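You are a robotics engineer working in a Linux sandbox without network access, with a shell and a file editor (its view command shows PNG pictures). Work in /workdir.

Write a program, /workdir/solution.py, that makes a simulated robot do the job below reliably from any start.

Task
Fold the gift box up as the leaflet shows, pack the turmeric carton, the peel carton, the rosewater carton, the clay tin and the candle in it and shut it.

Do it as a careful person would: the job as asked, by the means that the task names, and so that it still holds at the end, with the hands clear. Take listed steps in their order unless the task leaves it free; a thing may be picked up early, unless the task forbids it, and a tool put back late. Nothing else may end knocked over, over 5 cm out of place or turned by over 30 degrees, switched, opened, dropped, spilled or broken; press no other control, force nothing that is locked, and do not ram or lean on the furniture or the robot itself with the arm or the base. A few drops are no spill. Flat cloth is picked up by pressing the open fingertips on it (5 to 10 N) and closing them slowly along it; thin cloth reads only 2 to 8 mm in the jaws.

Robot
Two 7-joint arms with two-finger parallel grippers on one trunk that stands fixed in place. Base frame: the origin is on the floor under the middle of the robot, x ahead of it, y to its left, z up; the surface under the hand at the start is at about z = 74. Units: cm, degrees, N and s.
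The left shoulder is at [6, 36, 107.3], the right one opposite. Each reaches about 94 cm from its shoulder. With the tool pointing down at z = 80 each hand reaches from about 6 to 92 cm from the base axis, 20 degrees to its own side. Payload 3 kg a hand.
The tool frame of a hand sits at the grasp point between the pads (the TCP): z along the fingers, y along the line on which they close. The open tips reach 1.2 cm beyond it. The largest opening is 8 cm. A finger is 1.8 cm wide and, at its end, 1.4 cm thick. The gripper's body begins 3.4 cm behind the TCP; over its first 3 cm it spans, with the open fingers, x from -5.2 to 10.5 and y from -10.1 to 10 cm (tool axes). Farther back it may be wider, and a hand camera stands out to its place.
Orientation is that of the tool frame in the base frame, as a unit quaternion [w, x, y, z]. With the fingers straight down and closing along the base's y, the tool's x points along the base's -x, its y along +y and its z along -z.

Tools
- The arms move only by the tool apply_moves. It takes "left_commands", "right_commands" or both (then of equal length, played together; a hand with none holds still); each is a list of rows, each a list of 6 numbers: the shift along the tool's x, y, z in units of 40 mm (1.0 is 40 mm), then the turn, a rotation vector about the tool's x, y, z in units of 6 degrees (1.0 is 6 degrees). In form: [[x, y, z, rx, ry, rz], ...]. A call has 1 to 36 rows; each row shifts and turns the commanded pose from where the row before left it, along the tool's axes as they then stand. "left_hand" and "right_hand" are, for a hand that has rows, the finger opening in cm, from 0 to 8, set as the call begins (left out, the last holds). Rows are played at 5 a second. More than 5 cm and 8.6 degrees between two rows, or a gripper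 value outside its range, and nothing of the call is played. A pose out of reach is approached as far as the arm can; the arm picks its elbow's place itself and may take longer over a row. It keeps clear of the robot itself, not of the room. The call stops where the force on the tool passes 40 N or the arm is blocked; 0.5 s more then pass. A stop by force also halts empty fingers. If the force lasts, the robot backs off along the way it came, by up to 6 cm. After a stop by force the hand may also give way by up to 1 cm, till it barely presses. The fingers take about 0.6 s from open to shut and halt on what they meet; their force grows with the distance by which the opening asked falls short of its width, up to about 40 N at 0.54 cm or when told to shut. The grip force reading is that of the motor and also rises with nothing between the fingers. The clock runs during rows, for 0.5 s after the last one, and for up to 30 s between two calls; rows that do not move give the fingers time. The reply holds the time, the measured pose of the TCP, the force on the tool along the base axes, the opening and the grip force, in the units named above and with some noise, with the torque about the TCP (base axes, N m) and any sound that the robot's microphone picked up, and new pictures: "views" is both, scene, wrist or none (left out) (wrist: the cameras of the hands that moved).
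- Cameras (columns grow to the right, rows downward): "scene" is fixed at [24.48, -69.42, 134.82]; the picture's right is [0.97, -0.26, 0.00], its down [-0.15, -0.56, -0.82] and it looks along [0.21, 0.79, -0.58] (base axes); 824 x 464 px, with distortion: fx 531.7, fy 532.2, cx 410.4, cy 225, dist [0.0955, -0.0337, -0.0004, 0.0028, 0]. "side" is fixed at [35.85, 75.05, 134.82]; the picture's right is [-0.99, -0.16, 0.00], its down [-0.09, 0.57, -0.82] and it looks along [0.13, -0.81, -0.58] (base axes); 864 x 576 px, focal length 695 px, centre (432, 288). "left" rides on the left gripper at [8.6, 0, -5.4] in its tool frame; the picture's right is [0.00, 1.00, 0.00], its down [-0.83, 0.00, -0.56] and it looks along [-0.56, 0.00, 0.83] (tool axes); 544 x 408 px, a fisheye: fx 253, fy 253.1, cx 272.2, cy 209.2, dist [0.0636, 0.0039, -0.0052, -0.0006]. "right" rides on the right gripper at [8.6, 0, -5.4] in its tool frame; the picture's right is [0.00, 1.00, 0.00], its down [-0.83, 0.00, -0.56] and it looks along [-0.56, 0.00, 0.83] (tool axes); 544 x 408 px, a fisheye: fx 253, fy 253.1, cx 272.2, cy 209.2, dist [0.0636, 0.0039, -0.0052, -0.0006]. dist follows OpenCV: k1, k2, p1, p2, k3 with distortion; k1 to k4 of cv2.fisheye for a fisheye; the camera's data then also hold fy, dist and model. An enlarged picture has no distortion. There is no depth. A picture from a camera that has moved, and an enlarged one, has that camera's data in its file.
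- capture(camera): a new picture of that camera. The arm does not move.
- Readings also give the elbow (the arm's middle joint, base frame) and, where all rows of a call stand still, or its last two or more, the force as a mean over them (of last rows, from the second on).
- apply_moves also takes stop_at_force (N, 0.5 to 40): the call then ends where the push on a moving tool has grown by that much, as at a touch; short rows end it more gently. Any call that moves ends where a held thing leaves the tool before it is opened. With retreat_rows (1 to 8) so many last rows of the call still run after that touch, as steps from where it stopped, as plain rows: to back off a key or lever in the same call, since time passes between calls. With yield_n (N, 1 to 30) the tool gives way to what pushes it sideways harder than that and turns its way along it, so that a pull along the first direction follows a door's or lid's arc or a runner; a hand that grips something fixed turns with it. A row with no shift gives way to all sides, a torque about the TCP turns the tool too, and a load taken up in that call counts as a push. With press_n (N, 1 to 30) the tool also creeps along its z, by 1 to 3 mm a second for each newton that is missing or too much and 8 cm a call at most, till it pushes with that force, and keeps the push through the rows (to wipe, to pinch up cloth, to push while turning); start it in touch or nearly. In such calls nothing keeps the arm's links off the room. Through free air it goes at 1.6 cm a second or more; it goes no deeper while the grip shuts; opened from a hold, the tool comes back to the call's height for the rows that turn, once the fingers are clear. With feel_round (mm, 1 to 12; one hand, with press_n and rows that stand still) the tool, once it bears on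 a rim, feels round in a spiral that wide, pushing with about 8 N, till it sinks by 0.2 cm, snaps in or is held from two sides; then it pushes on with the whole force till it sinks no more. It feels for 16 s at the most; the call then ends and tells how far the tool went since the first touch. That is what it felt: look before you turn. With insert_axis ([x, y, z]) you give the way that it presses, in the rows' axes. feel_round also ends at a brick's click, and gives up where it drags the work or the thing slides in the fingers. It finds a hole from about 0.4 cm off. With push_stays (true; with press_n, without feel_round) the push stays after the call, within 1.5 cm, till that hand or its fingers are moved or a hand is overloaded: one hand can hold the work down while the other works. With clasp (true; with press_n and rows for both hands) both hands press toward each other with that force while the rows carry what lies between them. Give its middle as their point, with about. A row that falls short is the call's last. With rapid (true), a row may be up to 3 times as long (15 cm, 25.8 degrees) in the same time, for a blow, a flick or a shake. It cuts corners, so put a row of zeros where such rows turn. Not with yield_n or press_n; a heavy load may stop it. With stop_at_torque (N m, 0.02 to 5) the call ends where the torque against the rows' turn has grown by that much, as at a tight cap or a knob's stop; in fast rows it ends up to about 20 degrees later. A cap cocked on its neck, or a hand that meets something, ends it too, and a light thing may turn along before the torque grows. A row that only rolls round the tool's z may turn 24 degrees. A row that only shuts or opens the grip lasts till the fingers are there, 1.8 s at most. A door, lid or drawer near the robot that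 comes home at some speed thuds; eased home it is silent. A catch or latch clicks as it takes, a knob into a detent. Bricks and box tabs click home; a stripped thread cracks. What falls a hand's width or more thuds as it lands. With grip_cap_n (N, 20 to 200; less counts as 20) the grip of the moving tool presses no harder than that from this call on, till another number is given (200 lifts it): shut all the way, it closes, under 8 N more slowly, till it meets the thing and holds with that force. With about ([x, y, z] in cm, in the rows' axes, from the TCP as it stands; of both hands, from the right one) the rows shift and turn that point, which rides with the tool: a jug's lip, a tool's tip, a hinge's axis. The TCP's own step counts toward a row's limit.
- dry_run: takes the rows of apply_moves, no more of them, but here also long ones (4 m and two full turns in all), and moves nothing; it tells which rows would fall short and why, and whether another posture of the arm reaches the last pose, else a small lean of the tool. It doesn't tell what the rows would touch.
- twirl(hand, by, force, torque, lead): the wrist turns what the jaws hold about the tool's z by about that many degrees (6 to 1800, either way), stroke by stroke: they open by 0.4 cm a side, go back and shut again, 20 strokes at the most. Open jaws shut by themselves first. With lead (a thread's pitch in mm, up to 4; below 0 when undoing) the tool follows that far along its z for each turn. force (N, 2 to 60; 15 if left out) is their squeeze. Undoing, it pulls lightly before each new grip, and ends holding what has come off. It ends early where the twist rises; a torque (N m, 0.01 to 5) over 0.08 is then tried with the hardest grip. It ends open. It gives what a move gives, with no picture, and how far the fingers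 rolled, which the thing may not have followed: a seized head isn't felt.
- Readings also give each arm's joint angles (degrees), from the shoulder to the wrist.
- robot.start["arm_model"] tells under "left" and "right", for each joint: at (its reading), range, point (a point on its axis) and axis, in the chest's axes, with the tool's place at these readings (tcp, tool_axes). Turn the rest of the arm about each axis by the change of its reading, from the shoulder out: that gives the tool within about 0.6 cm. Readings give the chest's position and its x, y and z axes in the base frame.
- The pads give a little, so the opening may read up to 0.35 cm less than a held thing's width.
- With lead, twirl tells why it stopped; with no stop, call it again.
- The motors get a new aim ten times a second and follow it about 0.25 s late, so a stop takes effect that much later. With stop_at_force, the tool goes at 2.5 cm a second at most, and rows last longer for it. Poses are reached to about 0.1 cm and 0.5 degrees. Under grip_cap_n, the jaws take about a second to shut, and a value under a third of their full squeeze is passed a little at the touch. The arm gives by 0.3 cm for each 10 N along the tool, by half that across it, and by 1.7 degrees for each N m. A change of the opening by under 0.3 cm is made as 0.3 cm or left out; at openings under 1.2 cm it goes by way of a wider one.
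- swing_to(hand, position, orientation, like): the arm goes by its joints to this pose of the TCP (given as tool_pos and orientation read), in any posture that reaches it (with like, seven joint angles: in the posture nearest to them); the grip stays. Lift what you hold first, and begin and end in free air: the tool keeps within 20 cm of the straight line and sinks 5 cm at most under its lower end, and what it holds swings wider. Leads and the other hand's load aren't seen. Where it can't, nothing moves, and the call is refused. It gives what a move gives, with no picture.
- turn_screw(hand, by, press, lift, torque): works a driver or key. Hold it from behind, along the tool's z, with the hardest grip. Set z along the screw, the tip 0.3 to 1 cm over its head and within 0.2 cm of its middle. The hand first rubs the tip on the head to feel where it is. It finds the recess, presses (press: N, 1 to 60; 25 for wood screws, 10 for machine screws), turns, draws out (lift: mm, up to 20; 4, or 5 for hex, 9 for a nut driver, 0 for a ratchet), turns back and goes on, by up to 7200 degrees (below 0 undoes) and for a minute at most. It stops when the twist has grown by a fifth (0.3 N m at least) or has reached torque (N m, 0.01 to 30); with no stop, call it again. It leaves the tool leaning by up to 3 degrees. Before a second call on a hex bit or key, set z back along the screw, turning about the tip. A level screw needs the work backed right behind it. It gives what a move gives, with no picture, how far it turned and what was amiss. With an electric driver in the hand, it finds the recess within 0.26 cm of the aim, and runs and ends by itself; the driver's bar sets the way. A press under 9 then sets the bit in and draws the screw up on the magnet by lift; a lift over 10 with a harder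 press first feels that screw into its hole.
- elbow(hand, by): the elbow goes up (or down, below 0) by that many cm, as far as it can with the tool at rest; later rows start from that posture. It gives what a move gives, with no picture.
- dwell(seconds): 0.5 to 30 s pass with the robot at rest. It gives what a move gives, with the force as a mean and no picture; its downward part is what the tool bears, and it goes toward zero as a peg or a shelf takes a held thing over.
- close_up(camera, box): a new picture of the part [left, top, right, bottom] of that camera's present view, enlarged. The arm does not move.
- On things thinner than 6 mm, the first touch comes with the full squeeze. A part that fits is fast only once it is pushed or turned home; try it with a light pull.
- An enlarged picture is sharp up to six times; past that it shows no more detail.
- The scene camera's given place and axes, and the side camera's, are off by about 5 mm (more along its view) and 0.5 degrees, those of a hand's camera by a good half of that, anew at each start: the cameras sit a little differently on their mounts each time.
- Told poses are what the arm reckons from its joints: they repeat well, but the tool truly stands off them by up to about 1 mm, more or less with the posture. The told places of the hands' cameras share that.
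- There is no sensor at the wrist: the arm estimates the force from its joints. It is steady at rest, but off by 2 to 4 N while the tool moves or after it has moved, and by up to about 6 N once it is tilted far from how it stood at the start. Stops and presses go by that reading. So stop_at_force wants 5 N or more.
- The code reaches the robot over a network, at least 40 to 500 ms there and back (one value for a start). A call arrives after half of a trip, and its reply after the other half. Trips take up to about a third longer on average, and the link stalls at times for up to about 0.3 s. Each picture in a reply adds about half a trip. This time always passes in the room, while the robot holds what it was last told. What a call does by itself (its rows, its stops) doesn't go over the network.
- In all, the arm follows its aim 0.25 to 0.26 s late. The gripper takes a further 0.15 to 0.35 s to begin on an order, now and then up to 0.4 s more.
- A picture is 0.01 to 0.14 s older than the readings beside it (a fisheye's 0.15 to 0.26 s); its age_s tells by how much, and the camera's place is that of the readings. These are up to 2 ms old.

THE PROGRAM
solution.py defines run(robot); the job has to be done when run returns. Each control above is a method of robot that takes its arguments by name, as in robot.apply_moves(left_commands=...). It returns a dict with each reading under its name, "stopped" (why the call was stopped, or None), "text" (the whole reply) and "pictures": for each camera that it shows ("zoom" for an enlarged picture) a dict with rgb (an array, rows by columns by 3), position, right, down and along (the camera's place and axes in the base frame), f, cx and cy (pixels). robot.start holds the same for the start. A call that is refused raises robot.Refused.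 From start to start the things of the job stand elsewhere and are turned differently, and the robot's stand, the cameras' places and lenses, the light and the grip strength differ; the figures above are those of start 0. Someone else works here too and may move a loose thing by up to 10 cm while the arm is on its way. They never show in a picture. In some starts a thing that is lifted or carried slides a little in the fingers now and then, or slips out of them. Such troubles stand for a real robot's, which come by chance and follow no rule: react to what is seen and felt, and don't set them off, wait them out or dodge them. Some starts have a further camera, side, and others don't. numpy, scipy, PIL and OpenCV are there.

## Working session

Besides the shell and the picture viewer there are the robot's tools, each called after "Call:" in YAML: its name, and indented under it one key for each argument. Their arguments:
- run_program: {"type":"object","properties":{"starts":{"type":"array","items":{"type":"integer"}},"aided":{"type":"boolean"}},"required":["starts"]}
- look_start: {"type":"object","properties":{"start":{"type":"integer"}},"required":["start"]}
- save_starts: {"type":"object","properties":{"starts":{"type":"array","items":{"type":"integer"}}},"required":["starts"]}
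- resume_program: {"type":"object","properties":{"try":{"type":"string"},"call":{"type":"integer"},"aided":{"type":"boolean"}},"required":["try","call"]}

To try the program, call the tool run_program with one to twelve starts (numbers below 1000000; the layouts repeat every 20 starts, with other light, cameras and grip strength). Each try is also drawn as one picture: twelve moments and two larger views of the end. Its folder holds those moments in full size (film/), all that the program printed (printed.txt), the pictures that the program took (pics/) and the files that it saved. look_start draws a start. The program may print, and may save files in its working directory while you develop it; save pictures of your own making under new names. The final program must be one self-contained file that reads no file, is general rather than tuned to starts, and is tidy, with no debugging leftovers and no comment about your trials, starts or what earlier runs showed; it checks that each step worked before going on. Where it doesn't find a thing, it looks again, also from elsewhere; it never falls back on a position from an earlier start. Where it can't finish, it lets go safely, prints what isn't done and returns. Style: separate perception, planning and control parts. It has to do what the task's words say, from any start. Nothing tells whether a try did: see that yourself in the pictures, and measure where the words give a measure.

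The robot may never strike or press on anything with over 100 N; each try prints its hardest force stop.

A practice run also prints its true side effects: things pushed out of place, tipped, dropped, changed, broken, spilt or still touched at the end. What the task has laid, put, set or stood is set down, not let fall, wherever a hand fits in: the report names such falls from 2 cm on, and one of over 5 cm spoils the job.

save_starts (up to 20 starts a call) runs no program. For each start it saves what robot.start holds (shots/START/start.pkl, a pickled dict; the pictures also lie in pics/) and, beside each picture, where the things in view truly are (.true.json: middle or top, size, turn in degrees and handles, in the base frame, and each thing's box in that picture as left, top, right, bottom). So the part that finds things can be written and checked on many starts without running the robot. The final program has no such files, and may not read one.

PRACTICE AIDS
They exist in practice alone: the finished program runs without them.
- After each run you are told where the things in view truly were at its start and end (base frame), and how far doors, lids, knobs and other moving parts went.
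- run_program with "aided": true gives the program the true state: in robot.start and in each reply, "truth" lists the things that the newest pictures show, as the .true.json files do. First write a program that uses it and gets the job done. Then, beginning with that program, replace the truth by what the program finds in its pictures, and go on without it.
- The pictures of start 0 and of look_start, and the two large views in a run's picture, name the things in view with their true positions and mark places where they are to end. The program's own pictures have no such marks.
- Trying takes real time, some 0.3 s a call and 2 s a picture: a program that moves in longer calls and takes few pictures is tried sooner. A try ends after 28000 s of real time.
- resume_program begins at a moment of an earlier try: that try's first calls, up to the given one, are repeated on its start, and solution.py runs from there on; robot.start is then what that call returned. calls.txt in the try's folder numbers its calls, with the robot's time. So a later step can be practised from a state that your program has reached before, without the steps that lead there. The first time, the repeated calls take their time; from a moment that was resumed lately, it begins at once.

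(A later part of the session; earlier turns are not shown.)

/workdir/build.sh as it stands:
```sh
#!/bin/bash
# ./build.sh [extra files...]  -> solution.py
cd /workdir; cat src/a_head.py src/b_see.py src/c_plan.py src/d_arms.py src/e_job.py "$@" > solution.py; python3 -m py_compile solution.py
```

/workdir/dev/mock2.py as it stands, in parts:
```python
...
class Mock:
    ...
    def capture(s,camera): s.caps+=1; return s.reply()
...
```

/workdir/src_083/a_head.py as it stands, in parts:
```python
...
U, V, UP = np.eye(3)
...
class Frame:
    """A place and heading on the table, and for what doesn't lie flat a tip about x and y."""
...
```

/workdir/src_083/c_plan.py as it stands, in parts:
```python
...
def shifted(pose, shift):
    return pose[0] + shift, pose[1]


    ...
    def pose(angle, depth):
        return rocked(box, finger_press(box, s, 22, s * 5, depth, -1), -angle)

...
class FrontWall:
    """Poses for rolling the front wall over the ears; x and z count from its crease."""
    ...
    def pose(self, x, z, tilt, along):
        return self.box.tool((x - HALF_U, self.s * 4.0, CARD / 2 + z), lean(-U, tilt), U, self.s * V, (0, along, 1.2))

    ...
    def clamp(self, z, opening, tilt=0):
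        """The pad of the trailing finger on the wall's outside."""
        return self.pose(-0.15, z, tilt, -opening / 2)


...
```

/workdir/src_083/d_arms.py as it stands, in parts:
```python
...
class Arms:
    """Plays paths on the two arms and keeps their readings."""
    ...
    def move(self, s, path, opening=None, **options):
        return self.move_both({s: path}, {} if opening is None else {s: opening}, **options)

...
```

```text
truly, at the start (base frame, cm): gift box middle [43.4, 4.7, 74.1], turned -124.0 degrees; turmeric carton middle [26.0, 17.1, 74.9], turned -136.0 degrees; gift box inside top [43.5, 4.6, 74.3], turned -124.0 degrees; peel carton middle [32.1, 30.0, 74.9], turned 98.0 degrees; rosewater carton middle [58.2, 23.2, 74.9], turned 151.0 degrees; clay tin middle [44.2, -16.4, 74.8], turned 165.0 degrees; candle middle [59.4, -25.8, 74.8], turned 177.0 degrees; gift box right lid wing middle [54.0, -14.1, 74.1], turned to 0.0 degrees (shut 90.0, open 0.0); gift box right back ear middle [45.5, -9.5, 74.1], turned to 0.0 degrees (shut 90.0, open 0.0); gift box lid middle [59.1, -6.1, 74.1], turned to 0.0 degrees (shut 90.0, open 0.0); gift box lid flap middle [66.4, -11.1, 74.1], turned to 0.0 degrees (shut 90.0, open 0.0); loofah pad middle [42.5, 50.5, 74.5], turned -90.0 degrees; dish lid middle [52.5, 53.5, 75.4], turned -90.0 degrees; gift box left front ear middle [41.1, 19.1, 74.1], turned to -0.0 degrees (shut 90.0, open 0.0); gift box back wall middle [51.5, -0.9, 74.1], turned to -0.0 degrees (shut 90.0, open 0.0); gift box left side middle [49.4, 13.4, 74.1], turned to -0.0 degrees (shut 90.0, open 0.0)
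truly, at the end (base frame, cm): gift box middle [45.1, 2.1, 74.1], turned -108.0 degrees; turmeric carton middle [43.5, 5.7, 75.2], turned -18.0 degrees; gift box inside top [45.3, 2.0, 74.3], turned -108.0 degrees; peel carton middle [49.3, 3.8, 75.2], turned 162.0 degrees; rosewater carton middle [44.7, -1.0, 75.2], turned 72.0 degrees; clay tin middle [41.5, 0.1, 75.1], turned 95.0 degrees; candle middle [48.6, -2.3, 75.1], turned 106.0 degrees; gift box left lid wing middle [47.8, 9.1, 77.4], turned to 94.4 degrees (shut 90.0, open 0.0); gift box left side middle [47.6, 9.8, 76.6], turned to 91.6 degrees (shut 90.0, open 0.0); gift box left front ear middle [40.0, 9.2, 76.5], turned to 89.6 degrees (shut 90.0, open 0.0); gift box right lid wing middle [43.1, -5.3, 77.4], turned to 93.5 degrees (shut 90.0, open 0.0); gift box right back ear middle [50.2, -5.3, 76.6], turned to 89.4 degrees (shut 90.0, open 0.0); gift box right side middle [42.6, -5.7, 76.6], turned to 89.2 degrees (shut 90.0, open 0.0); gift box wall top middle [38.4, 4.3, 79.0], turned to 87.8 degrees (shut 90.0, open 0.0); gift box lid middle [45.8, 1.8, 79.2], turned to 90.5 degrees (shut 90.0, open 0.0); gift box left back ear middle [53.5, 5.0, 76.5], turned to 89.5 degrees (shut 90.0, open 0.0)
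truly, parts that move: gift box right lid wing turns from 90 (shut) to 0 (open) degrees: 0 at the start, 0 to 160.2 on the way, 93.5 at the end; gift box right back ear turns from 90 (shut) to 0 (open) degrees: 0 at the start, -44.1 to 148.7 on the way, 89.4 at the end; gift box lid turns from 90 (shut) to 0 (open) degrees: 0 at the start, -1 to 90.5 on the way, 90.5 at the end; gift box lid flap turns from 90 (shut) to 0 (open) degrees: 0 at the start, 0 to 104.7 on the way, 88.7 at the end; gift box left front ear turns from 90 (shut) to 0 (open) degrees: -0 at the start, -45.2 to 145.7 on the way, 89.6 at the end; gift box back wall turns from 90 (shut) to 0 (open) degrees: -0 at the start, -0.3 to 37.8 on the way, 33 at the end; gift box left side turns from 90 (shut) to 0 (open) degrees: -0 at the start, -0 to 150.8 on the way, 91.6 at the end; gift box front wall turns from 90 (shut) to 0 (open) degrees: -0 at the start, -0 to 90.6 on the way, 89.4 at the end
The box is folded, packed and shut.

start 2713: the program ran to its end; ended at 1017 s after 439 calls; force stops 0; side effects: none; picture: runs/084_start2713/film.png
truly, at the start (base frame, cm): gift box middle [40.2, -2.3, 74.1], turned -78.0 degrees; turmeric carton middle [36.4, 18.2, 74.9], turned 41.0 degrees; gift box inside top [40.3, -2.3, 74.3], turned -78.0 degrees; peel carton middle [70.5, 25.2, 74.9], turned 136.0 degrees; rosewater carton middle [48.9, 23.9, 74.9], turned -5.0 degrees; clay tin middle [46.0, -22.2, 74.8], turned 2.0 degrees; candle middle [59.6, -26.4, 74.8], turned -73.0 degrees; gift box right back ear middle [51.9, -10.5, 74.1], turned to 0.0 degrees (shut 90.0, open 0.0); gift box right side middle [42.4, -12.6, 74.1], turned to -0.0 degrees (shut 90.0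, open 0.0); gift box left back ear middle [47.5, 10.1, 74.1], turned to 0.0 degrees (shut 90.0, open 0.0); gift box right lid wing middle [61.2, -7.5, 74.1], turned to 0.0 degrees (shut 90.0, open 0.0); gift box left lid wing middle [57.1, 11.1, 74.1], turned to 0.0 degrees (shut 90.0, open 0.0); gift box back wall middle [49.8, -0.2, 74.1], turned to -0.0 degrees (shut 90.0, open 0.0); gift box left side middle [37.9, 8.0, 74.1], turned to -0.0 degrees (shut 90.0, open 0.0); gift box lid middle [58.8, 1.7, 74.1], turned to 0.0 degrees (shut 90.0, open 0.0); gift box right front ear middle [32.6, -14.7, 74.1], turned to -0.0 degrees (shut 90.0, open 0.0)
truly, at the end (base frame, cm): gift box middle [45.0, 1.9, 74.1], turned -108.0 degrees; turmeric carton middle [43.6, 5.6, 75.2], turned 162.0 degrees; gift box inside top [45.2, 1.9, 74.3], turned -108.0 degrees; peel carton middle [49.3, 3.9, 75.2], turned 162.0 degrees; rosewater carton middle [44.7, -1.1, 75.2], turned -108.0 degrees; clay tin middle [41.1, 0.3, 75.1], turned -66.0 degrees; candle middle [48.3, -2.1, 75.1], turned -145.0 degrees; gift box left lid wing middle [47.7, 9.0, 77.3], turned to 94.0 degrees (shut 90.0, open 0.0); gift box left side middle [47.5, 9.7, 76.6], turned to 90.9 degrees (shut 90.0, open 0.0); gift box left front ear middle [39.8, 9.1, 76.5], turned to 89.6 degrees (shut 90.0, open 0.0); gift box right lid wing middle [43.1, -5.4, 77.3], turned to 92.9 degrees (shut 90.0, open 0.0); gift box right back ear middle [50.1, -5.4, 76.6], turned to 89.4 degrees (shut 90.0, open 0.0); gift box right side middle [42.5, -5.8, 76.6], turned to 89.7 degrees (shut 90.0, open 0.0); gift box wall top middle [38.2, 4.1, 79.0], turned to 88.2 degrees (shut 90.0, open 0.0); gift box lid middle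 [45.7, 1.7, 79.1], turned to 91.3 degrees (shut 90.0, open 0.0); gift box left back ear middle [53.4, 4.9, 76.5], turned to 89.5 degrees (shut 90.0, open 0.0)
truly, parts that move: gift box right back ear turns from 90 (shut) to 0 (open) degrees: 0 at the start, -47.3 to 148.5 on the way, 89.4 at the end; gift box right side turns from 90 (shut) to 0 (open) degrees: -0 at the start, -0 to 151.4 on the way, 89.7 at the end; gift box left back ear turns from 90 (shut) to 0 (open) degrees: 0 at the start, -46.7 to 147.1 on the way, 89.5 at the end; gift box right lid wing turns from 90 (shut) to 0 (open) degrees: 0 at the start, 0 to 159.3 on the way, 92.9 at the end; gift box left lid wing turns from 90 (shut) to 0 (open) degrees: 0 at the start, 0 to 160.8 on the way, 94 at the end; gift box back wall turns from 90 (shut) to 0 (open) degrees: -0 at the start, -0.7 to 38.3 on the way, 33.1 at the end; gift box left side turns from 90 (shut) to 0 (open) degrees: -0 at the start, -0 to 151.3 on the way, 90.9 at the end; gift box lid turns from 90 (shut) to 0 (open) degrees: 0 at the start, -0.7 to 91.3 on the way, 91.3 at the end
The box is folded, packed and shut.

start 2818: the program ran to its end; ended at 985 s after 420 calls; force stops 0; side effects: none; picture: runs/084_start2818/film.png
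truly, at the start (base frame, cm): gift box middle [47.5, 2.9, 74.1], turned -124.0 degrees; turmeric carton middle [45.3, 32.9, 74.9], turned -78.0 degrees; gift box inside top [47.6, 2.8, 74.3], turned -124.0 degrees; peel carton middle [63.1, 17.7, 74.9], turned -126.0 degrees; rosewater carton middle [31.4, 27.5, 74.9], turned 1.0 degrees; clay tin middle [53.8, -29.4, 74.8], turned -17.0 degrees; candle middle [31.2, -29.0, 74.8], turned -106.0 degrees; gift box right back ear middle [49.6, -11.3, 74.1], turned to 0.0 degrees (shut 90.0, open 0.0); gift box right lid wing middle [58.2, -15.9, 74.1], turned to 0.0 degrees (shut 90.0, open 0.0); gift box lid middle [63.3, -7.9, 74.1], turned to 0.0 degrees (shut 90.0, open 0.0); gift box right side middle [41.5, -5.8, 74.1], turned to -0.0 degrees (shut 90.0, open 0.0); gift box back wall middle [55.6, -2.7, 74.1], turned to -0.0 degrees (shut 90.0, open 0.0); gift box left front ear middle [45.2, 17.2, 74.1], turned to -0.0 degrees (shut 90.0, open 0.0); gift box left side middle [53.5, 11.6, 74.1], turned to -0.0 degrees (shut 90.0, open 0.0); gift box lid flap middle [70.6, -12.9, 74.1], turned to 0.0 degrees (shut 90.0, open 0.0); gift box left back ear middle [61.5, 6.1, 74.1], turned to 0.0 degrees (shut 90.0, open 0.0)
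truly, at the end (base frame, cm): gift box middle [45.1, 2.0, 74.1], turned -108.0 degrees; turmeric carton middle [43.4, 5.6, 75.2], turned -18.0 degrees; gift box inside top [45.3, 1.9, 74.3], turned -108.0 degrees; peel carton middle [49.2, 3.8, 75.2], turned -19.0 degrees; rosewater carton middle [44.7, -1.2, 75.2], turned -108.0 degrees; clay tin middle [41.2, 0.2, 75.1], turned -85.0 degrees; candle middle [48.5, -2.1, 75.1], turned -175.0 degrees; gift box left lid wing middle [47.8, 9.1, 77.4], turned to 94.3 degrees (shut 90.0, open 0.0); gift box left side middle [47.7, 9.7, 76.6], turned to 90.2 degrees (shut 90.0, open 0.0); gift box left front ear middle [40.0, 9.2, 76.5], turned to 89.6 degrees (shut 90.0, open 0.0); gift box right lid wing middle [43.1, -5.3, 77.4], turned to 93.5 degrees (shut 90.0, open 0.0); gift box right back ear middle [50.2, -5.4, 76.6], turned to 89.4 degrees (shut 90.0, open 0.0); gift box right side middle [42.6, -5.8, 76.6], turned to 89.2 degrees (shut 90.0, open 0.0); gift box wall top middle [38.4, 4.2, 79.0], turned to 88.0 degrees (shut 90.0, open 0.0); gift box lid middle [45.8, 1.8, 79.2], turned to 90.3 degrees (shut 90.0, open 0.0); gift box left back ear middle [53.6, 5.0, 76.5], turned to 89.4 degrees (shut 90.0, open 0.0)
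truly, parts that move: gift box right back ear turns from 90 (shut) to 0 (open) degrees: 0 at the start, -43.5 to 147.4 on the way, 89.4 at the end; gift box right lid wing turns from 90 (shut) to 0 (open) degrees: 0 at the start, 0 to 160.3 on the way, 93.5 at the end; gift box lid turns from 90 (shut) to 0 (open) degrees: 0 at the start, -0.1 to 90.3 on the way, 90.3 at the end; gift box right side turns from 90 (shut) to 0 (open) degrees: -0 at the start, -0 to 150.4 on the way, 89.2 at the end; gift box back wall turns from 90 (shut) to 0 (open) degrees: -0 at the start, -0.3 to 36.1 on the way, 31 at the end; gift box left front ear turns from 90 (shut) to 0 (open) degrees: -0 at the start, -47.3 to 149.3 on the way, 89.6 at the end; gift box left side turns from 90 (shut) to 0 (open) degrees: -0 at the start, -0 to 151.4 on the way, 90.2 at the end; gift box lid flap turns from 90 (shut) to 0 (open) degrees: 0 at the start, 0 to 103.9 on the way, 88.8 at the end
The box is folded, packed and shut.

start 2902: the program ran to its end; ended at 1269 s after 453 calls; force stops 0; side effects: none; picture: runs/084_start2902/film.png
truly, at the start (base frame, cm): gift box middle [51.6, -3.4, 74.1], turned 102.0 degrees; turmeric carton middle [31.6, 9.7, 74.9], turned 36.0 degrees; gift box inside top [51.4, -3.4, 74.3], turned 102.0 degrees; peel carton middle [32.9, 19.5, 74.9], turned -126.0 degrees; rosewater carton middle [47.5, 27.4, 74.9], turned 63.0 degrees; clay tin middle [40.5, -24.0, 74.8], turned 122.0 degrees; candle middle [52.4, -22.4, 74.8], turned -10.0 degrees; gift box left side middle [53.8, -13.7, 74.1], turned to -0.0 degrees (shut 90.0, open 0.0); gift box left back ear middle [44.2, -15.7, 74.1], turned to 0.0 degrees (shut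 90.0, open 0.0); gift box left front ear middle [63.6, -11.6, 74.1], turned to -0.0 degrees (shut 90.0, open 0.0); gift box left lid wing middle [34.6, -16.7, 74.1], turned to 0.0 degrees (shut 90.0, open 0.0); gift box right front ear middle [59.2, 9.0, 74.1], turned to -0.0 degrees (shut 90.0, open 0.0); gift box back wall middle [42.0, -5.4, 74.1], turned to -0.0 degrees (shut 90.0, open 0.0); gift box right side middle [49.4, 7.0, 74.1], turned to -0.0 degrees (shut 90.0, open 0.0); gift box front wall middle [61.2, -1.3, 74.1], turned to -0.0 degrees (shut 90.0, open 0.0); box leaflet middle [82.4, 4.6, 87.3], turned -82.0 degrees
truly, at the end (base frame, cm): gift box middle [45.0, 1.9, 74.1], turned -108.0 degrees; turmeric carton middle [43.4, 5.7, 75.2], turned -18.0 degrees; gift box inside top [45.1, 1.9, 74.3], turned -108.0 degrees; peel carton middle [49.1, 3.9, 75.2], turned -18.0 degrees; rosewater carton middle [44.5, -1.1, 75.2], turned 72.0 degrees; clay tin middle [41.0, 0.3, 75.1], turned 48.0 degrees; candle middle [48.2, -2.1, 75.1], turned -77.0 degrees; gift box left lid wing middle [47.7, 9.0, 77.3], turned to 94.5 degrees (shut 90.0, open 0.0); gift box left side middle [47.5, 9.7, 76.6], turned to 90.3 degrees (shut 90.0, open 0.0); gift box left front ear middle [39.8, 9.1, 76.5], turned to 89.6 degrees (shut 90.0, open 0.0); gift box right lid wing middle [43.0, -5.4, 77.3], turned to 94.2 degrees (shut 90.0, open 0.0); gift box right back ear middle [50.0, -5.5, 76.6], turned to 89.4 degrees (shut 90.0, open 0.0); gift box right side middle [42.4, -5.8, 76.6], turned to 89.7 degrees (shut 90.0, open 0.0); gift box wall top middle [38.2, 4.1, 79.0], turned to 87.3 degrees (shut 90.0, open 0.0); gift box lid middle [45.6, 1.7, 79.1], turned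 to 91.5 degrees (shut 90.0, open 0.0); gift box left back ear middle [53.4, 4.9, 76.5], turned to 89.4 degrees (shut 90.0, open 0.0)
truly, parts that move: gift box left side turns from 90 (shut) to 0 (open) degrees: -0 at the start, -0 to 150.9 on the way, 90.3 at the end; gift box left back ear turns from 90 (shut) to 0 (open) degrees: 0 at the start, -45.5 to 147.3 on the way, 89.4 at the end; gift box left front ear turns from 90 (shut) to 0 (open) degrees: -0 at the start, -45.6 to 148.2 on the way, 89.6 at the end; gift box left lid wing turns from 90 (shut) to 0 (open) degrees: 0 at the start, 0 to 161 on the way, 94.5 at the end; gift box right front ear turns from 90 (shut) to 0 (open) degrees: -0 at the start, -44.5 to 149.5 on the way, 89.6 at the end; gift box back wall turns from 90 (shut) to 0 (open) degrees: -0 at the start, -0.1 to 37.7 on the way, 33.2 at the end; gift box right side turns from 90 (shut) to 0 (open) degrees: -0 at the start, -0 to 150.7 on the way, 89.7 at the end; gift box front wall turns from 90 (shut) to 0 (open) degrees: -0 at the start, -0 to 90.8 on the way, 89.4 at the end
The box is folded, packed and shut.

start 3015: the program ran to its end; ended at 1225 s after 452 calls; force stops 0; side effects: none; picture: runs/084_start3015/film.png
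truly, at the start (base frame, cm): gift box middle [54.1, 1.0, 74.1], turned 79.0 degrees; turmeric carton middle [29.7, 27.7, 74.9], turned 86.0 degrees; gift box inside top [53.9, 1.0, 74.3], turned 79.0 degrees; peel carton middle [59.2, 26.0, 74.9], turned 116.0 degrees; rosewater carton middle [40.0, 21.5, 74.9], turned 74.0 degrees; clay tin middle [30.7, -30.5, 74.8], turned -60.0 degrees; candle middle [58.5, -23.5, 74.8], turned -62.0 degrees; gift box right back ear middle [46.6, 13.3, 74.1], turned to 0.0 degrees (shut 90.0, open 0.0); gift box right side middle [56.2, 11.4, 74.1], turned to -0.0 degrees (shut 90.0, open 0.0); gift box right lid wing middle [36.9, 14.1, 74.1], turned to 0.0 degrees (shut 90.0, open 0.0); gift box back wall middle [44.5, 2.9, 74.1], turned to -0.0 degrees (shut 90.0, open 0.0); gift box left front ear middle [61.8, -11.3, 74.1], turned to -0.0 degrees (shut 90.0, open 0.0); gift box right front ear middle [66.0, 9.4, 74.1], turned to -0.0 degrees (shut 90.0, open 0.0); gift box left side middle [52.0, -9.4, 74.1], turned to -0.0 degrees (shut 90.0, open 0.0); gift box lid middle [35.3, 4.7, 74.1], turned to 0.0 degrees (shut 90.0, open 0.0); gift box front wall middle [63.7, -0.9, 74.1], turned to -0.0 degrees (shut 90.0, open 0.0)
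truly, at the end (base frame, cm): gift box middle [45.2, 2.1, 74.1], turned -108.0 degrees; turmeric carton middle [43.6, 5.9, 75.2], turned 162.0 degrees; gift box inside top [45.4, 2.1, 74.3], turned -108.0 degrees; peel carton middle [49.2, 3.9, 75.2], turned 161.0 degrees; rosewater carton middle [44.8, -1.0, 75.2], turned 72.0 degrees; clay tin middle [41.4, 0.4, 75.1], turned -134.0 degrees; candle middle [48.6, -2.1, 75.1], turned -123.0 degrees; gift box left lid wing middle [47.9, 9.2, 77.4], turned to 95.3 degrees (shut 90.0, open 0.0); gift box left side middle [47.7, 9.8, 76.6], turned to 90.2 degrees (shut 90.0, open 0.0); gift box left front ear middle [40.1, 9.3, 76.5], turned to 89.6 degrees (shut 90.0, open 0.0); gift box right lid wing middle [43.2, -5.2, 77.4], turned to 93.7 degrees (shut 90.0, open 0.0); gift box right back ear middle [50.3, -5.3, 76.6], turned to 89.4 degrees (shut 90.0, open 0.0); gift box right side middle [42.7, -5.7, 76.6], turned to 89.1 degrees (shut 90.0, open 0.0); gift box wall top middle [38.4, 4.3, 79.0], turned to 87.1 degrees (shut 90.0, open 0.0); gift box lid middle [45.9, 1.9, 79.2], turned to 90.9 degrees (shut 90.0, open 0.0); gift box left back ear middle [53.6, 5.1, 76.5], turned to 89.4 degrees (shut 90.0, open 0.0)
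truly, parts that move: gift box right back ear turns from 90 (shut) to 0 (open) degrees: 0 at the start, -40.3 to 148.1 on the way, 89.4 at the end; gift box right side turns from 90 (shut) to 0 (open) degrees: -0 at the start, -0 to 149.6 on the way, 89.1 at the end; gift box right lid wing turns from 90 (shut) to 0 (open) degrees: 0 at the start, 0 to 160.1 on the way, 93.7 at the end; gift box back wall turns from 90 (shut) to 0 (open) degrees: -0 at the start, -0.2 to 38.3 on the way, 33.6 at the end; gift box left front ear turns from 90 (shut) to 0 (open) degrees: -0 at the start, -46.5 to 148.8 on the way, 89.6 at the end; gift box right front ear turns from 90 (shut) to 0 (open) degrees: -0 at the start, -40.4 to 150.2 on the way, 89.6 at the end; gift box left side turns from 90 (shut) to 0 (open) degrees: -0 at the start, -0 to 151.2 on the way, 90.2 at the end; gift box lid turns from 90 (shut) to 0 (open) degrees: 0 at the start, -0.8 to 90.9 on the way, 90.9 at the end
The box is folded, packed and shut.

start 3109: the program ran to its end; ended at 1032 s after 408 calls; force stops 0; side effects: none; picture: runs/084_start3109/film.png
truly, at the start (base frame, cm): gift box middle [44.7, -3.8, 74.1], turned -102.0 degrees; turmeric carton middle [32.3, 29.8, 74.9], turned -131.0 degrees; gift box inside top [44.8, -3.9, 74.3], turned -102.0 degrees; peel carton middle [54.7, 31.2, 74.9], turned 178.0 degrees; rosewater carton middle [64.1, 12.5, 74.9], turned 143.0 degrees; clay tin middle [29.3, -19.2, 74.8], turned -143.0 degrees; candle middle [33.7, -28.7, 74.8], turned -166.0 degrees; gift box right lid wing middle [61.7, -17.1, 74.1], turned to 0.0 degrees (shut 90.0, open 0.0); gift box right back ear middle [52.1, -16.2, 74.1], turned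 to 0.0 degrees (shut 90.0, open 0.0); gift box lid middle [63.4, -7.7, 74.1], turned to 0.0 degrees (shut 90.0, open 0.0); gift box back wall middle [54.3, -5.8, 74.1], turned to -0.0 degrees (shut 90.0, open 0.0); gift box left side middle [46.8, 6.5, 74.1], turned to -0.0 degrees (shut 90.0, open 0.0); gift box left front ear middle [37.0, 8.5, 74.1], turned to -0.0 degrees (shut 90.0, open 0.0); gift box lid flap middle [72.0, -9.5, 74.1], turned to 0.0 degrees (shut 90.0, open 0.0); gift box right side middle [42.5, -14.2, 74.1], turned to -0.0 degrees (shut 90.0, open 0.0); gift box left back ear middle [56.4, 4.5, 74.1], turned to 0.0 degrees (shut 90.0, open 0.0)
truly, at the end (base frame, cm): gift box middle [45.1, 2.0, 74.1], turned -108.0 degrees; turmeric carton middle [43.4, 5.8, 75.2], turned -18.0 degrees; gift box inside top [45.3, 1.9, 74.3], turned -108.0 degrees; peel carton middle [49.0, 3.9, 75.2], turned 161.0 degrees; rosewater carton middle [44.5, -1.0, 75.2], turned 72.0 degrees; clay tin middle [40.9, 0.4, 75.1], turned 144.0 degrees; candle middle [48.2, -2.1, 75.1], turned 127.0 degrees; gift box left lid wing middle [47.8, 9.0, 77.4], turned to 94.7 degrees (shut 90.0, open 0.0); gift box left side middle [47.7, 9.7, 76.6], turned to 89.7 degrees (shut 90.0, open 0.0); gift box left front ear middle [40.0, 9.2, 76.6], turned to 89.6 degrees (shut 90.0, open 0.0); gift box right lid wing middle [43.1, -5.3, 77.4], turned to 94.2 degrees (shut 90.0, open 0.0); gift box right back ear middle [50.2, -5.4, 76.6], turned to 89.4 degrees (shut 90.0, open 0.0); gift box right side middle [42.6, -5.8, 76.6], turned to 89.7 degrees (shut 90.0, open 0.0); gift box wall top middle [38.4, 4.2, 79.0], turned to 87.7 degrees (shut 90.0, open 0.0); gift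 box lid middle [45.8, 1.7, 79.2], turned to 90.3 degrees (shut 90.0, open 0.0); gift box left back ear middle [53.6, 4.9, 76.6], turned to 89.4 degrees (shut 90.0, open 0.0)
truly, parts that move: gift box right lid wing turns from 90 (shut) to 0 (open) degrees: 0 at the start, 0 to 161 on the way, 94.2 at the end; gift box right back ear turns from 90 (shut) to 0 (open) degrees: 0 at the start, -52.3 to 147.9 on the way, 89.4 at the end; gift box lid turns from 90 (shut) to 0 (open) degrees: 0 at the start, -0.6 to 90.4 on the way, 90.3 at the end; gift box back wall turns from 90 (shut) to 0 (open) degrees: -0 at the start, -0.4 to 37.8 on the way, 33.1 at the end; gift box left side turns from 90 (shut) to 0 (open) degrees: -0 at the start, -0 to 150.6 on the way, 89.7 at the end; gift box left front ear turns from 90 (shut) to 0 (open) degrees: -0 at the start, -44.4 to 149.1 on the way, 89.6 at the end; gift box lid flap turns from 90 (shut) to 0 (open) degrees: 0 at the start, 0 to 104.6 on the way, 88.8 at the end; gift box right side turns from 90 (shut) to 0 (open) degrees: -0 at the start, -0 to 152.8 on the way, 89.7 at the end
The box is folded, packed and shut.
```

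```bash
cd /workdir && cp solution.py dev/solution_084.py && python3 - <<'E'
import difflib
def load(r):
    c=[l.split() for l in open(f'/workdir/runs/{r}/calls.txt')]
    return [(int(c[i][0]),c[i][3][:3],float(c[i][1])-float(c[i-1][1])) for i in range(1,len(c))]
for r in ('084_start2510','084_start2104','081_start1317'):
    c=load(r); print(r)
    idx=[i for i,x in enumerate(c) if x[1]=='dwe']
    lo=idx[5]
    print(' '.join(f"{n}:{k[0]}{t:.1f}" for n,k,t in c[lo:lo+165])); print('...',' '.join(f"{n}:{k[0]}{t:.1f}" for n,k,t in c[-24:])); print()
E
```

```text
084_start2510
127:d4.6 128:a2.2 129:a2.4 130:a1.0 131:a2.3 132:a3.6 133:c0.1 134:c0.1 135:s1.2 136:a5.4 137:c0.1 138:a1.5 139:a2.3 140:a2.4 141:a1.1 142:a1.4 143:a2.6 144:a2.2 145:a1.8 146:a6.4 147:a3.4 148:a2.2 149:a4.8 150:a1.2 151:c0.1 152:c0.1 153:s1.3 154:a4.3 155:c0.0 156:a1.5 157:a1.8 158:a2.4 159:a0.9 160:a5.1 161:a4.5 162:a4.3 163:a1.2 164:a1.8 165:a2.1 166:a3.6 167:a2.9 168:a2.0 169:a2.3 170:a3.2 171:a2.3 172:a2.8 173:a3.1 174:c0.1 175:c0.1 176:s1.3 177:s1.7 178:a3.9 179:c0.1 180:a1.3 181:a2.6 182:a2.3 183:a2.2 184:a4.2 185:c0.1 186:c0.1 187:a4.5 188:c0.1 189:a1.5 190:a2.3 191:a3.8 192:a1.4 193:a1.4 194:a1.3 195:a1.8 196:a5.7 197:a1.6 198:a1.3 199:a1.3 200:a1.2 201:a1.2 202:a2.2 203:a6.6 204:a2.2 205:a2.2 206:a2.1 207:a3.8 208:c0.1 209:c0.2 210:a3.3 211:c0.0 212:a7.9 213:a2.0 214:a4.2 215:a4.0 216:a0.9 217:a2.8 218:a1.8 219:a3.8 220:a4.0 221:a1.7 222:a4.0 223:a6.0 224:a2.4 225:a3.6 226:a1.2 227:a3.1 228:a4.0 229:d6.6 230:a2.6 231:a2.4 232:a4.9 233:a3.9 234:a1.1 235:c0.1 236:c0.2 237:s1.1 238:s1.2 239:a3.4 240:c0.3 241:a4.5 242:a4.2 243:a3.9 244:a2.8 245:a1.8 246:a3.8 247:a0.9 248:a4.0 249:a1.8 250:a4.0 251:a1.0 252:a6.0 253:a2.4 254:a3.6 255:a1.1 256:a3.2 257:a4.0 258:d6.6 259:a2.6 260:a2.3 261:a3.4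 262:a3.4 263:c0.1 264:c0.1 265:s1.1 266:a3.0 267:c0.1 268:a1.3 269:a2.4 270:a2.9 271:a3.2 272:a2.2 273:a3.6 274:c0.1 275:c0.1 276:a2.3 277:s4.0 278:a2.6 279:c0.1 280:a1.4 281:a2.2 282:a2.8 283:a1.2 284:a3.0 285:c0.1 286:a3.5 287:a4.0 288:a3.0 289:a1.2 290:c0.0 291:a3.9
... 368:a3.0 369:a1.2 370:c0.0 371:a4.3 372:c0.1 373:c0.1 374:s3.5 375:s5.4 376:a3.0 377:c0.1 378:a2.5 379:a2.4 380:a7.0 381:a1.6 382:a4.5 383:a2.8 384:a1.6 385:a1.6 386:a3.4 387:c0.0 388:c0.2 389:a2.0 390:s4.2 391:s4.3

084_start2104
155:d4.7 156:a2.4 157:a2.5 158:a1.1 159:a2.5 160:a4.0 161:c0.2 162:c0.4 163:s1.3 164:a5.8 165:c0.2 166:a1.7 167:a2.7 168:a2.5 169:a1.1 170:a1.6 171:a2.7 172:a2.3 173:a2.0 174:a6.5 175:a3.5 176:a2.3 177:a5.2 178:c0.2 179:c0.3 180:s1.4 181:a4.8 182:c0.2 183:a1.7 184:a2.3 185:a2.5 186:a1.2 187:a4.9 188:a4.5 189:a4.6 190:a1.3 191:a2.4 192:a2.4 193:a3.9 194:a2.5 195:a2.2 196:a2.5 197:a3.1 198:a2.5 199:a2.9 200:a2.5 201:a2.4 202:a2.5 203:a2.3 204:a3.4 205:c0.3 206:c0.3 207:s1.4 208:s3.9 209:a4.1 210:c0.3 211:a1.5 212:a2.7 213:a2.5 214:a2.3 215:a4.8 216:c0.2 217:c0.3 218:a4.8 219:c0.2 220:a1.7 221:a2.7 222:a3.9 223:a1.6 224:a1.5 225:a1.5 226:a1.8 227:a5.9 228:a1.7 229:a1.4 230:a1.5 231:a1.4 232:a1.3 233:a2.4 234:a6.7 235:a2.3 236:a2.4 237:a2.3 238:a4.0 239:c0.2 240:c0.3 241:a4.3 242:c0.2 243:a8.1 244:a2.1 245:a4.6 246:a4.1 247:a2.9 248:a2.0 249:a3.9 250:a1.1 251:a4.1 252:a2.0 253:a4.1 254:a6.2 255:a2.5 256:a3.8 257:a1.3 258:a3.3 259:a4.2 260:d6.7 261:a2.7 262:a2.5 263:a5.1 264:a4.0 265:a1.3 266:c0.3 267:c0.3 268:s1.4 269:s1.4 270:a3.5 271:c0.3 272:a4.7 273:a4.3 274:a4.1 275:a1.2 276:a2.9 277:a1.9 278:a4.0 279:a1.1 280:a4.1 281:a2.0 282:a4.1 283:a1.1 284:a6.2 285:a2.5 286:a3.7 287:a1.4 288:a3.3 289:a4.1 290:d6.8 291:a2.7 292:a2.5 293:a3.6 294:a3.6 295:c0.2 296:c0.4 297:s1.3 298:a3.3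 299:c0.3 300:a1.4 301:a2.8 302:a3.1 303:a3.3 304:a2.4 305:a3.7 306:c0.2 307:c0.4 308:a2.5 309:s4.3 310:a2.8 311:c0.2 312:a2.9 313:a2.3 314:a3.4 315:a1.4 316:a2.7 317:c0.2 318:a3.7 319:a4.2
... 373:a3.1 374:a1.4 375:c0.2 376:a4.5 377:c0.2 378:c0.3 379:s4.5 380:s5.0 381:a3.2 382:c0.2 383:a2.7 384:a2.5 385:a7.3 386:a1.9 387:a4.7 388:a2.9 389:a1.8 390:a1.7 391:a3.5 392:c0.3 393:c0.3 394:a2.2 395:s4.9 396:s4.5

081_start1317
141:d4.7 142:a2.3 143:a2.5 144:a1.2 145:a2.6 146:a3.9 147:c0.2 148:c0.3 149:s1.3 150:a6.1 151:c0.2 152:a1.6 153:a2.7 154:a2.3 155:a1.1 156:a1.5 157:a2.8 158:a2.3 159:a1.9 160:a6.5 161:a3.5 162:a2.3 163:a4.1 164:c0.2 165:c0.3 166:s1.3 167:a4.6 168:c0.2 169:a1.6 170:a1.9 171:a2.3 172:a1.1 173:a5.0 174:a4.7 175:a4.5 176:a1.3 177:a1.9 178:a2.3 179:a3.9 180:a3.2 181:a2.1 182:a2.5 183:a3.1 184:a1.1 185:a2.9 186:a3.2 187:c0.1 188:c0.3 189:s1.4 190:s1.8 191:a4.1 192:c0.2 193:a1.4 194:a2.5 195:a2.5 196:a2.3 197:a5.2 198:c0.2 199:c0.3 200:a4.7 201:c0.2 202:a1.6 203:a2.7 204:a3.9 205:a1.5 206:a1.6 207:a1.5 208:a1.8 209:a5.8 210:a1.8 211:a1.5 212:a1.3 213:a1.4 214:a1.3 215:a2.5 216:a6.7 217:a2.3 218:a2.3 219:a2.3 220:a4.0 221:c0.2 222:c0.4 223:a3.4 224:c0.2 225:a8.0 226:a2.2 227:a4.5 228:a4.1 229:a2.9 230:a1.9 231:a4.0 232:a4.1 233:a1.9 234:a4.1 235:a1.1 236:a6.1 237:a2.5 238:a3.8 239:a3.3 240:a4.2 241:d6.6 242:a2.7 243:a2.7 244:a1.2 245:a5.1 246:a3.9 247:a1.3 248:c0.2 249:c0.3 250:s1.3 251:s1.4 252:a3.5 253:c0.2 254:a4.7 255:a4.3 256:a4.1 257:a3.0 258:a1.8 259:a4.0 260:a1.1 261:a4.1 262:a1.8 263:a4.1 264:a1.1 265:a6.1 266:a2.5 267:a3.8 268:a1.3 269:a3.3 270:a4.1 271:d6.7 272:a2.7 273:a2.5 274:a3.5 275:a3.5 276:c0.2 277:c0.3 278:s1.2 279:a3.4 280:c0.1 281:a1.5 282:a2.7 283:a3.1 284:a3.3 285:a2.3 286:a3.5 287:a1.4 288:c0.2 289:c0.3 290:a2.4 291:s3.5 292:a2.8 293:c0.2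 294:a1.7 295:a2.3 296:a3.2 297:a1.3 298:a4.4 299:c0.2 300:a3.7 301:a4.2 302:a2.9 303:a1.3 304:c0.2 305:a3.5
... 369:a3.1 370:a1.3 371:c0.2 372:a4.5 373:c0.2 374:c0.3 375:s3.7 376:s4.8 377:a3.1 378:c0.2 379:a2.6 380:a2.5 381:a7.2 382:a1.7 383:a4.7 384:a2.9 385:a1.7 386:a1.8 387:a3.5 388:c0.1 389:c0.3 390:a2.2 391:s4.4 392:s5.1
```

```bash
cd /workdir && cat > dev/probe.py <<'E'
def run(robot):
    print(robot.start["text"][:1500])
    print("stopped:", robot.start.get("stopped"))
    r = robot.capture(camera="right")
    for t in r.get("truth", []) + robot.start.get("truth", []):
        if any(w in t.get("name", "") for w in ("wall", "gift box")) and "now" in t:
            print(t["name"], round(t["now"], 1))
E
cp dev/probe.py solution.py
```

```text
(no output)
```

Call:
resume_program:
  try: "084_start2510"
  call: 171
  aided: true

```text
start 2510: the program ran to its end; ended at 432 s after 1 calls; force stops 1, the hardest at 43 N; side effects: kit box front is still touched; kit box inner is still touched; picture: runs/085_start2510/film.png
truly, at the start (base frame, cm): gift box middle [44.2, -1.8, 74.1], turned -106.0 degrees; turmeric carton middle [41.7, 31.3, 74.9], turned 96.0 degrees; gift box inside top [44.3, -1.9, 74.3], turned -106.0 degrees; peel carton middle [45.2, 21.4, 74.9], turned 70.0 degrees; rosewater carton middle [32.2, 23.8, 74.9], turned -128.0 degrees; clay tin middle [30.3, -17.3, 74.8], turned -6.0 degrees; candle middle [42.2, -20.9, 74.8], turned -163.0 degrees; gift box right back ear middle [50.7, -14.6, 74.1], turned to 0.0 degrees (shut 90.0, open 0.0); gift box right side middle [41.3, -12.0, 74.1], turned to -0.0 degrees (shut 90.0, open 0.0); gift box right lid wing middle [60.3, -16.2, 74.1], turned to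 0.0 degrees (shut 90.0, open 0.0); gift box back wall middle [53.6, -4.5, 74.1], turned to -0.0 degrees (shut 90.0, open 0.0); gift box lid middle [62.6, -7.0, 74.1], turned to 0.0 degrees (shut 90.0, open 0.0); gift box right front ear middle [31.7, -9.3, 74.1], turned to -0.0 degrees (shut 90.0, open 0.0); gift box lid flap middle [71.1, -9.4, 74.1], turned to 0.0 degrees (shut 90.0, open 0.0); gift box front wall middle [34.7, 0.9, 74.1], turned to -0.0 degrees (shut 90.0, open 0.0); gift box left back ear middle [56.4, 5.7, 74.1], turned to 0.0 degrees (shut 90.0, open 0.0)
truly, at the end (base frame, cm): gift box middle [40.3, -1.6, 74.2], turned -95.0 degrees; turmeric carton middle [41.7, 31.3, 74.9], turned 96.0 degrees; gift box inside top [40.5, -1.7, 74.3], turned -95.0 degrees; peel carton middle [45.2, 21.4, 74.9], turned 70.0 degrees; rosewater carton middle [32.2, 23.8, 74.9], turned -128.0 degrees; clay tin middle [40.9, -31.0, 74.8], turned -6.0 degrees; candle middle [42.2, -20.9, 74.8], turned -163.0 degrees; gift box right front ear middle [32.8, -6.2, 76.6], turned to 89.6 degrees (shut 90.0, open 0.0); gift box front wall middle [32.9, -1.0, 76.6], turned to 90.0 degrees (shut 90.0, open 0.0); gift box inner wall middle [33.6, -1.0, 76.8], turned to 105.4 degrees (shut 90.0, open 0.0); gift box wall top middle [33.3, -1.0, 79.0], turned to 74.9 degrees (shut 90.0, open 0.0); gift box right side middle [39.6, -9.8, 76.6], turned to 89.8 degrees (shut 90.0, open 0.0); gift box left front ear middle [33.7, 4.3, 76.6], turned to 89.6 degrees (shut 90.0, open 0.0); gift box left side middle [41.0, 6.5, 76.6], turned to 88.7 degrees (shut 90.0, open 0.0); gift box right back ear middle [47.1, -7.7, 76.6], turned to 85.0 degrees (shut 90.0, open 0.0);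 gift box left back ear middle [48.1, 3.2, 76.6], turned to 84.9 degrees (shut 90.0, open 0.0)
truly, parts that move: gift box right back ear turns from 90 (shut) to 0 (open) degrees: 0 at the start, -48.7 to 147.9 on the way, 85 at the end; gift box right side turns from 90 (shut) to 0 (open) degrees: -0 at the start, -0 to 151.8 on the way, 89.8 at the end; gift box right lid wing turns from 90 (shut) to 0 (open) degrees: 0 at the start, 0 to 0.1 on the way, 0 at the end; gift box back wall turns from 90 (shut) to 0 (open) degrees: -0 at the start, -0.1 to 7.7 on the way, 0 at the end; gift box lid turns from 90 (shut) to 0 (open) degrees: 0 at the start, 0 to 0.7 on the way, -0 at the end; gift box right front ear turns from 90 (shut) to 0 (open) degrees: -0 at the start, -48.7 to 149 on the way, 89.6 at the end; gift box lid flap turns from 90 (shut) to 0 (open) degrees: 0 at the start, 0 to 0 on the way, 0 at the end; gift box front wall turns from 90 (shut) to 0 (open) degrees: -0 at the start, -0.1 to 90.4 on the way, 90 at the end
time_s: 432.1
left_tool_pos: [44.08, 27.05, 97.02]
left_orientation: [0.062, 0.704, 0.705, -0.059]
left_wrist_force: [-0.2, -1.0, -1.3]
left_mean force: [-0.54, -0.77, -0.81]
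left_ft_torque: [-0.1, -0.05, 0.05]
left_opening: 2.79
left_gripper_force: 0.1
left_joint angles: [-97.3, 62.2, 105.8, 151.7, -56.9, 64.7, -38.1]
left_elbow: [10.41, 63.71, 124.0]
right_tool_pos: [32.97, -4.76, 75.89]
right_orientation: [0.003, -0.674, 0.738, 0.004]
right_wrist_force: [0.9, 2.8, 0.0]
right_mean force: [-4.0, -0.44, 20.41]
right_ft_torque: [-0.27, 0.02, 0.0]
right_opening: 0.93
right_gripper_force: 38.5
right_joint angles: [-92.1, -26.8, 151.7, 146.6, 54.8, 15.5, -76.3]
right_elbow: [10.7, -15.4, 132.19]
right joints allow a turn about the tool's z of: [210.0, -140.0]
chest position: [-0.01, 0.02, 107.29]
chest axes: [[1.0, 0.0, 0.0], [0.0, 1.0, -0.0001], [0.0, 0.0001, 1.0]]
stops so far: 1, the hardest at 43 N
stopped in row 7 (right hand): the force on the tool passed its limit at 43 N (the readings are from after the stop); the commanded pose is now the measured one
stopped: stopped in row 7 (right hand): the force on the tool passed its limit at 43 N (the readings are from after the stop); the commanded pose is now the measured one
gift box right front ear 89.6
gift box front wall 90.0
gift box inner wall 105.5
gift box wall top 74.9
gift box right side 89.8
gift box left front ear 89.6
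gift box left side 88.7
gift box right back ear 85.0
gift box left back ear 84.9
gift box right front ear 89.6
gift box front wall 90.0
gift box inner wall 105.4
gift box wall top 74.9
gift box right side 89.8
gift box left front ear 89.6
gift box left side 88.7
gift box right back ear 85.0
gift box left back ear 84.9
```

```bash
cd /workdir && grep -h -o "heard: .*" runs/*/log.txt | sed 's/ stop.*//' | sort | uniq -c; python3 - <<'E'
def load(r):
    c=[l.split() for l in open(f'/workdir/runs/{r}/calls.txt')]
    return [(int(c[i][0]),c[i][3][:3],float(c[i][1])-float(c[i-1][1])) for i in range(1,len(c))]
import glob
for r in sorted(glob.glob('/workdir/runs/08[014]_start*')):
    r=r.split('/')[-1]; c=load(r)
    idx=[i for i,x in enumerate(c) if x[1]=='dwe']
    # the roll is the long run of moves that ends with the second look after the last ear
    runs=[];cur=[]
    for x in c[idx[5]:idx[5]+110]:
        if x[1]=='app': cur.append(x)
        else:
            if cur: runs.append(cur)
            cur=[]
    big=[q for q in runs if len(q)>=11][1]
    print(r[:14].ljust(14),big[0][0],' '.join(f'{t:.1f}' for _,_,t in big[10:]))
E
cat > /tmp/p.py <<'E'


def run(robot):
    arms = Arms(robot)
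    def truth():
        r = robot.capture(camera="right")
        return {t["name"]: t for t in r["truth"]}
    def show(tag):
        T = truth(); r = arms.reading
        print(tag, "z %.2f" % r["right_tool_pos"][2], "F", r["right_wrist_force"], "o", r["right_opening"], "clicks", arms.clicks,
              {n[9:]: round(T[n]["now"], 1) for n in ("gift box wall top", "gift box inner wall") if n in T}, (r["stopped"] or "")[:90])
    T = truth(); b = T["gift box"]
    wall = FrontWall(Frame(b["centre"][0], b["centre"][1], b["yaw"] + 90), -1)
    pos, R = arms.pose(-1)
    base = (np.array([pos[0], pos[1], wall.clamp(-0.1, 1.1)[0][2]]), R)
    show("start")
    for depth in (0.1, 0.2, 0.3, 0.4):
        arms.move(-1, [arms.aim[-1]], 0, rest=6, grip_cap_n=FORCE, feeling=True); show("grip")
        arms.move(-1, [arms.aim[-1]] * 4 + [shifted(base, (0.1 - depth) * UP)], 1.25, step=0.25, rest=3, feeling=True); show(f"press {depth}")
        if arms.clicks >= 2: break
E
echo "FORCE=200" > /tmp/f.py; ./build.sh /tmp/p.py /tmp/f.py
```

```text
     36 heard: click, click
080_start100   142 3.6 2.4 1.8 1.2 2.4 3.0 1.2 2.2 3.0
080_start203   165 3.8 2.6 2.1 2.6 3.2 1.4 2.7 3.4
080_start307   196 3.6 2.3 2.5 2.8 3.0 2.4 2.5 2.4 2.3 1.1 2.2 3.2
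080_start412   180 3.7 2.6 2.1 2.6 2.9 3.1 3.1 1.3 2.4 3.3
080_start515   220 3.8 2.5 2.2 2.5 3.2 2.5 3.0 2.6 2.3 1.3 2.4 3.6
080_start618   167 3.6 3.0 1.9 2.9 3.8 2.2 2.7 2.4 2.1 1.2 2.2 3.2
081_start1013  166 3.6 1.2 3.0 2.2 1.0 3.0 3.0 1.2 2.3 3.2
081_start1114  156 4.1 3.1 2.2 1.4 2.6 3.0 2.7 3.2 2.7 3.0 2.6 2.4 1.5 2.4 3.4
081_start1216  183 3.6 2.9 2.0 2.4 3.0 1.1 2.2 3.2
081_start1317  169 3.9 3.2 2.1 2.5 3.1 1.1 2.9 3.2
081_start1419  183 3.7 3.2 1.8 1.1 2.9 3.1 2.3 2.8 2.5 2.3 1.2 2.7 3.4
081_start702   238 3.8 3.2 2.3 3.1 3.2 2.4 3.4 2.4 2.4 1.5 2.4 3.4
081_start809   157 3.8 3.7 2.2 1.7 3.4 3.2 2.7 3.0 2.7 2.5 2.6 3.2 1.5 2.5 3.6
081_start911   177 3.6 2.5 2.8 2.4 3.1 2.4 2.8 2.4 2.3 1.2 2.3 3.2
084_start2001  150 3.6 2.9 2.2 1.2 2.4 3.0 2.4 2.4 3.3
084_start2104  183 3.9 2.5 2.2 2.5 3.1 2.5 2.9 2.5 2.4 2.5 2.3 3.4
084_start2205  187 3.8 2.9 1.9 2.4 3.0 2.2 2.8 2.4 2.1 2.4 2.2 3.2
084_start2306  170 3.8 2.7 2.1 2.6 3.2 2.6 2.9 2.6 2.4 2.5 2.5 3.3
084_start2408  229 3.8 2.7 2.3 2.7 3.3 2.6 2.5 3.3
084_start2510  156 3.6 2.9 2.0 2.3 3.2 2.3 2.8 3.1
084_start2617  174 3.9 2.5 2.2 2.4 3.2 2.6 2.3 3.6
084_start2713  158 3.7 2.4 1.4 1.7 2.4 2.8 2.9 3.3 2.4 2.2 3.2
084_start2818  154 3.6 3.3 2.0 3.1 3.4 2.4 2.6 2.4 2.6 2.4 3.0 2.4 2.2 3.3
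084_start2902  241 4.3 2.8 2.4 2.8 3.4 2.8 3.1 2.8 2.6 2.8 2.5 3.4
084_start3015  218 3.9 3.3 2.3 2.6 3.3 2.8 3.0 2.6 2.5 2.7 2.5 3.6
084_start3109  159 4.0 3.2 2.4 1.1 2.5 3.2 2.5 3.0 2.3 2.4 2.6 2.4 3.5
```

Call:
resume_program:
  try: "084_start2510"
  call: 170
  aided: true

```text
start 2510: the program ran to its end; ended at 435 s after 6 calls; force stops 1, the hardest at 46 N; side effects: kit box front is still touched; kit box roll is still touched; picture: runs/086_start2510/film.png
truly, at the start (base frame, cm): gift box middle [44.2, -1.8, 74.1], turned -106.0 degrees; turmeric carton middle [41.7, 31.3, 74.9], turned 96.0 degrees; gift box inside top [44.3, -1.9, 74.3], turned -106.0 degrees; peel carton middle [45.2, 21.4, 74.9], turned 70.0 degrees; rosewater carton middle [32.2, 23.8, 74.9], turned -128.0 degrees; clay tin middle [30.3, -17.3, 74.8], turned -6.0 degrees; candle middle [42.2, -20.9, 74.8], turned -163.0 degrees; gift box right back ear middle [50.7, -14.6, 74.1], turned to 0.0 degrees (shut 90.0, open 0.0); gift box right side middle [41.3, -12.0, 74.1], turned to -0.0 degrees (shut 90.0, open 0.0); gift box right lid wing middle [60.3, -16.2, 74.1], turned to 0.0 degrees (shut 90.0, open 0.0); gift box back wall middle [53.6, -4.5, 74.1], turned to -0.0 degrees (shut 90.0, open 0.0); gift box lid middle [62.6, -7.0, 74.1], turned to 0.0 degrees (shut 90.0, open 0.0); gift box right front ear middle [31.7, -9.3, 74.1], turned to -0.0 degrees (shut 90.0, open 0.0); gift box lid flap middle [71.1, -9.4, 74.1], turned to 0.0 degrees (shut 90.0, open 0.0); gift box front wall middle [34.7, 0.9, 74.1], turned to -0.0 degrees (shut 90.0, open 0.0); gift box left back ear middle [56.4, 5.7, 74.1], turned to 0.0 degrees (shut 90.0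, open 0.0)
truly, at the end (base frame, cm): gift box middle [40.3, -1.6, 74.2], turned -95.0 degrees; turmeric carton middle [41.7, 31.3, 74.9], turned 96.0 degrees; gift box inside top [40.4, -1.6, 74.3], turned -95.0 degrees; peel carton middle [45.2, 21.4, 74.9], turned 70.0 degrees; rosewater carton middle [32.2, 23.8, 74.9], turned -128.0 degrees; clay tin middle [40.9, -31.0, 74.8], turned -6.0 degrees; candle middle [42.2, -20.9, 74.8], turned -163.0 degrees; gift box right front ear middle [32.7, -6.2, 76.6], turned to 89.8 degrees (shut 90.0, open 0.0); gift box inner wall middle [33.6, -1.0, 76.6], turned to 94.1 degrees (shut 90.0, open 0.0); gift box front wall middle [32.9, -0.9, 76.6], turned to 90.3 degrees (shut 90.0, open 0.0); gift box wall top middle [33.3, -0.9, 79.0], turned to 85.0 degrees (shut 90.0, open 0.0); gift box right side middle [39.5, -9.7, 76.6], turned to 89.3 degrees (shut 90.0, open 0.0); gift box left front ear middle [33.7, 4.3, 76.6], turned to 89.9 degrees (shut 90.0, open 0.0); gift box left side middle [41.0, 6.6, 76.6], turned to 89.0 degrees (shut 90.0, open 0.0); gift box right back ear middle [47.0, -7.7, 76.6], turned to 85.0 degrees (shut 90.0, open 0.0); gift box left back ear middle [48.0, 3.2, 76.6], turned to 84.9 degrees (shut 90.0, open 0.0)
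truly, parts that move: gift box right back ear turns from 90 (shut) to 0 (open) degrees: 0 at the start, -48.7 to 147.9 on the way, 85 at the end; gift box right side turns from 90 (shut) to 0 (open) degrees: -0 at the start, -0 to 151.8 on the way, 89.3 at the end; gift box right lid wing turns from 90 (shut) to 0 (open) degrees: 0 at the start, 0 to 0.1 on the way, 0 at the end; gift box back wall turns from 90 (shut) to 0 (open) degrees: -0 at the start, -0.1 to 7.7 on the way, 0 at the end; gift box lid turns from 90 (shut) to 0 (open) degrees: 0 at the start, 0 to 0.7 on the way, -0 at the end; gift box right front ear turns from 90 (shut) to 0 (open) degrees: -0 at the start, -48.7 to 149 on the way, 89.8 at the end; gift box lid flap turns from 90 (shut) to 0 (open) degrees: 0 at the start, 0 to 0 on the way, 0 at the end; gift box front wall turns from 90 (shut) to 0 (open) degrees: -0 at the start, -0.1 to 90.4 on the way, 90.3 at the end
start z 75.92 F [-5.0, -1.9, 19.4] o 1.24 clicks 0 {'wall top': 70.1, 'inner wall': 108.2} 
grip z 75.86 F [-0.1, 2.6, 0.6] o 0.93 clicks 0 {'wall top': 77.6, 'inner wall': 102.9} stopped in row 7 (right hand): the force on the tool passed its limit at 46 N (the reading
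press 0.1 z 75.75 F [-2.2, -1.2, 14.2] o 1.24 clicks 2 {'wall top': 85.0, 'inner wall': 94.1}
```

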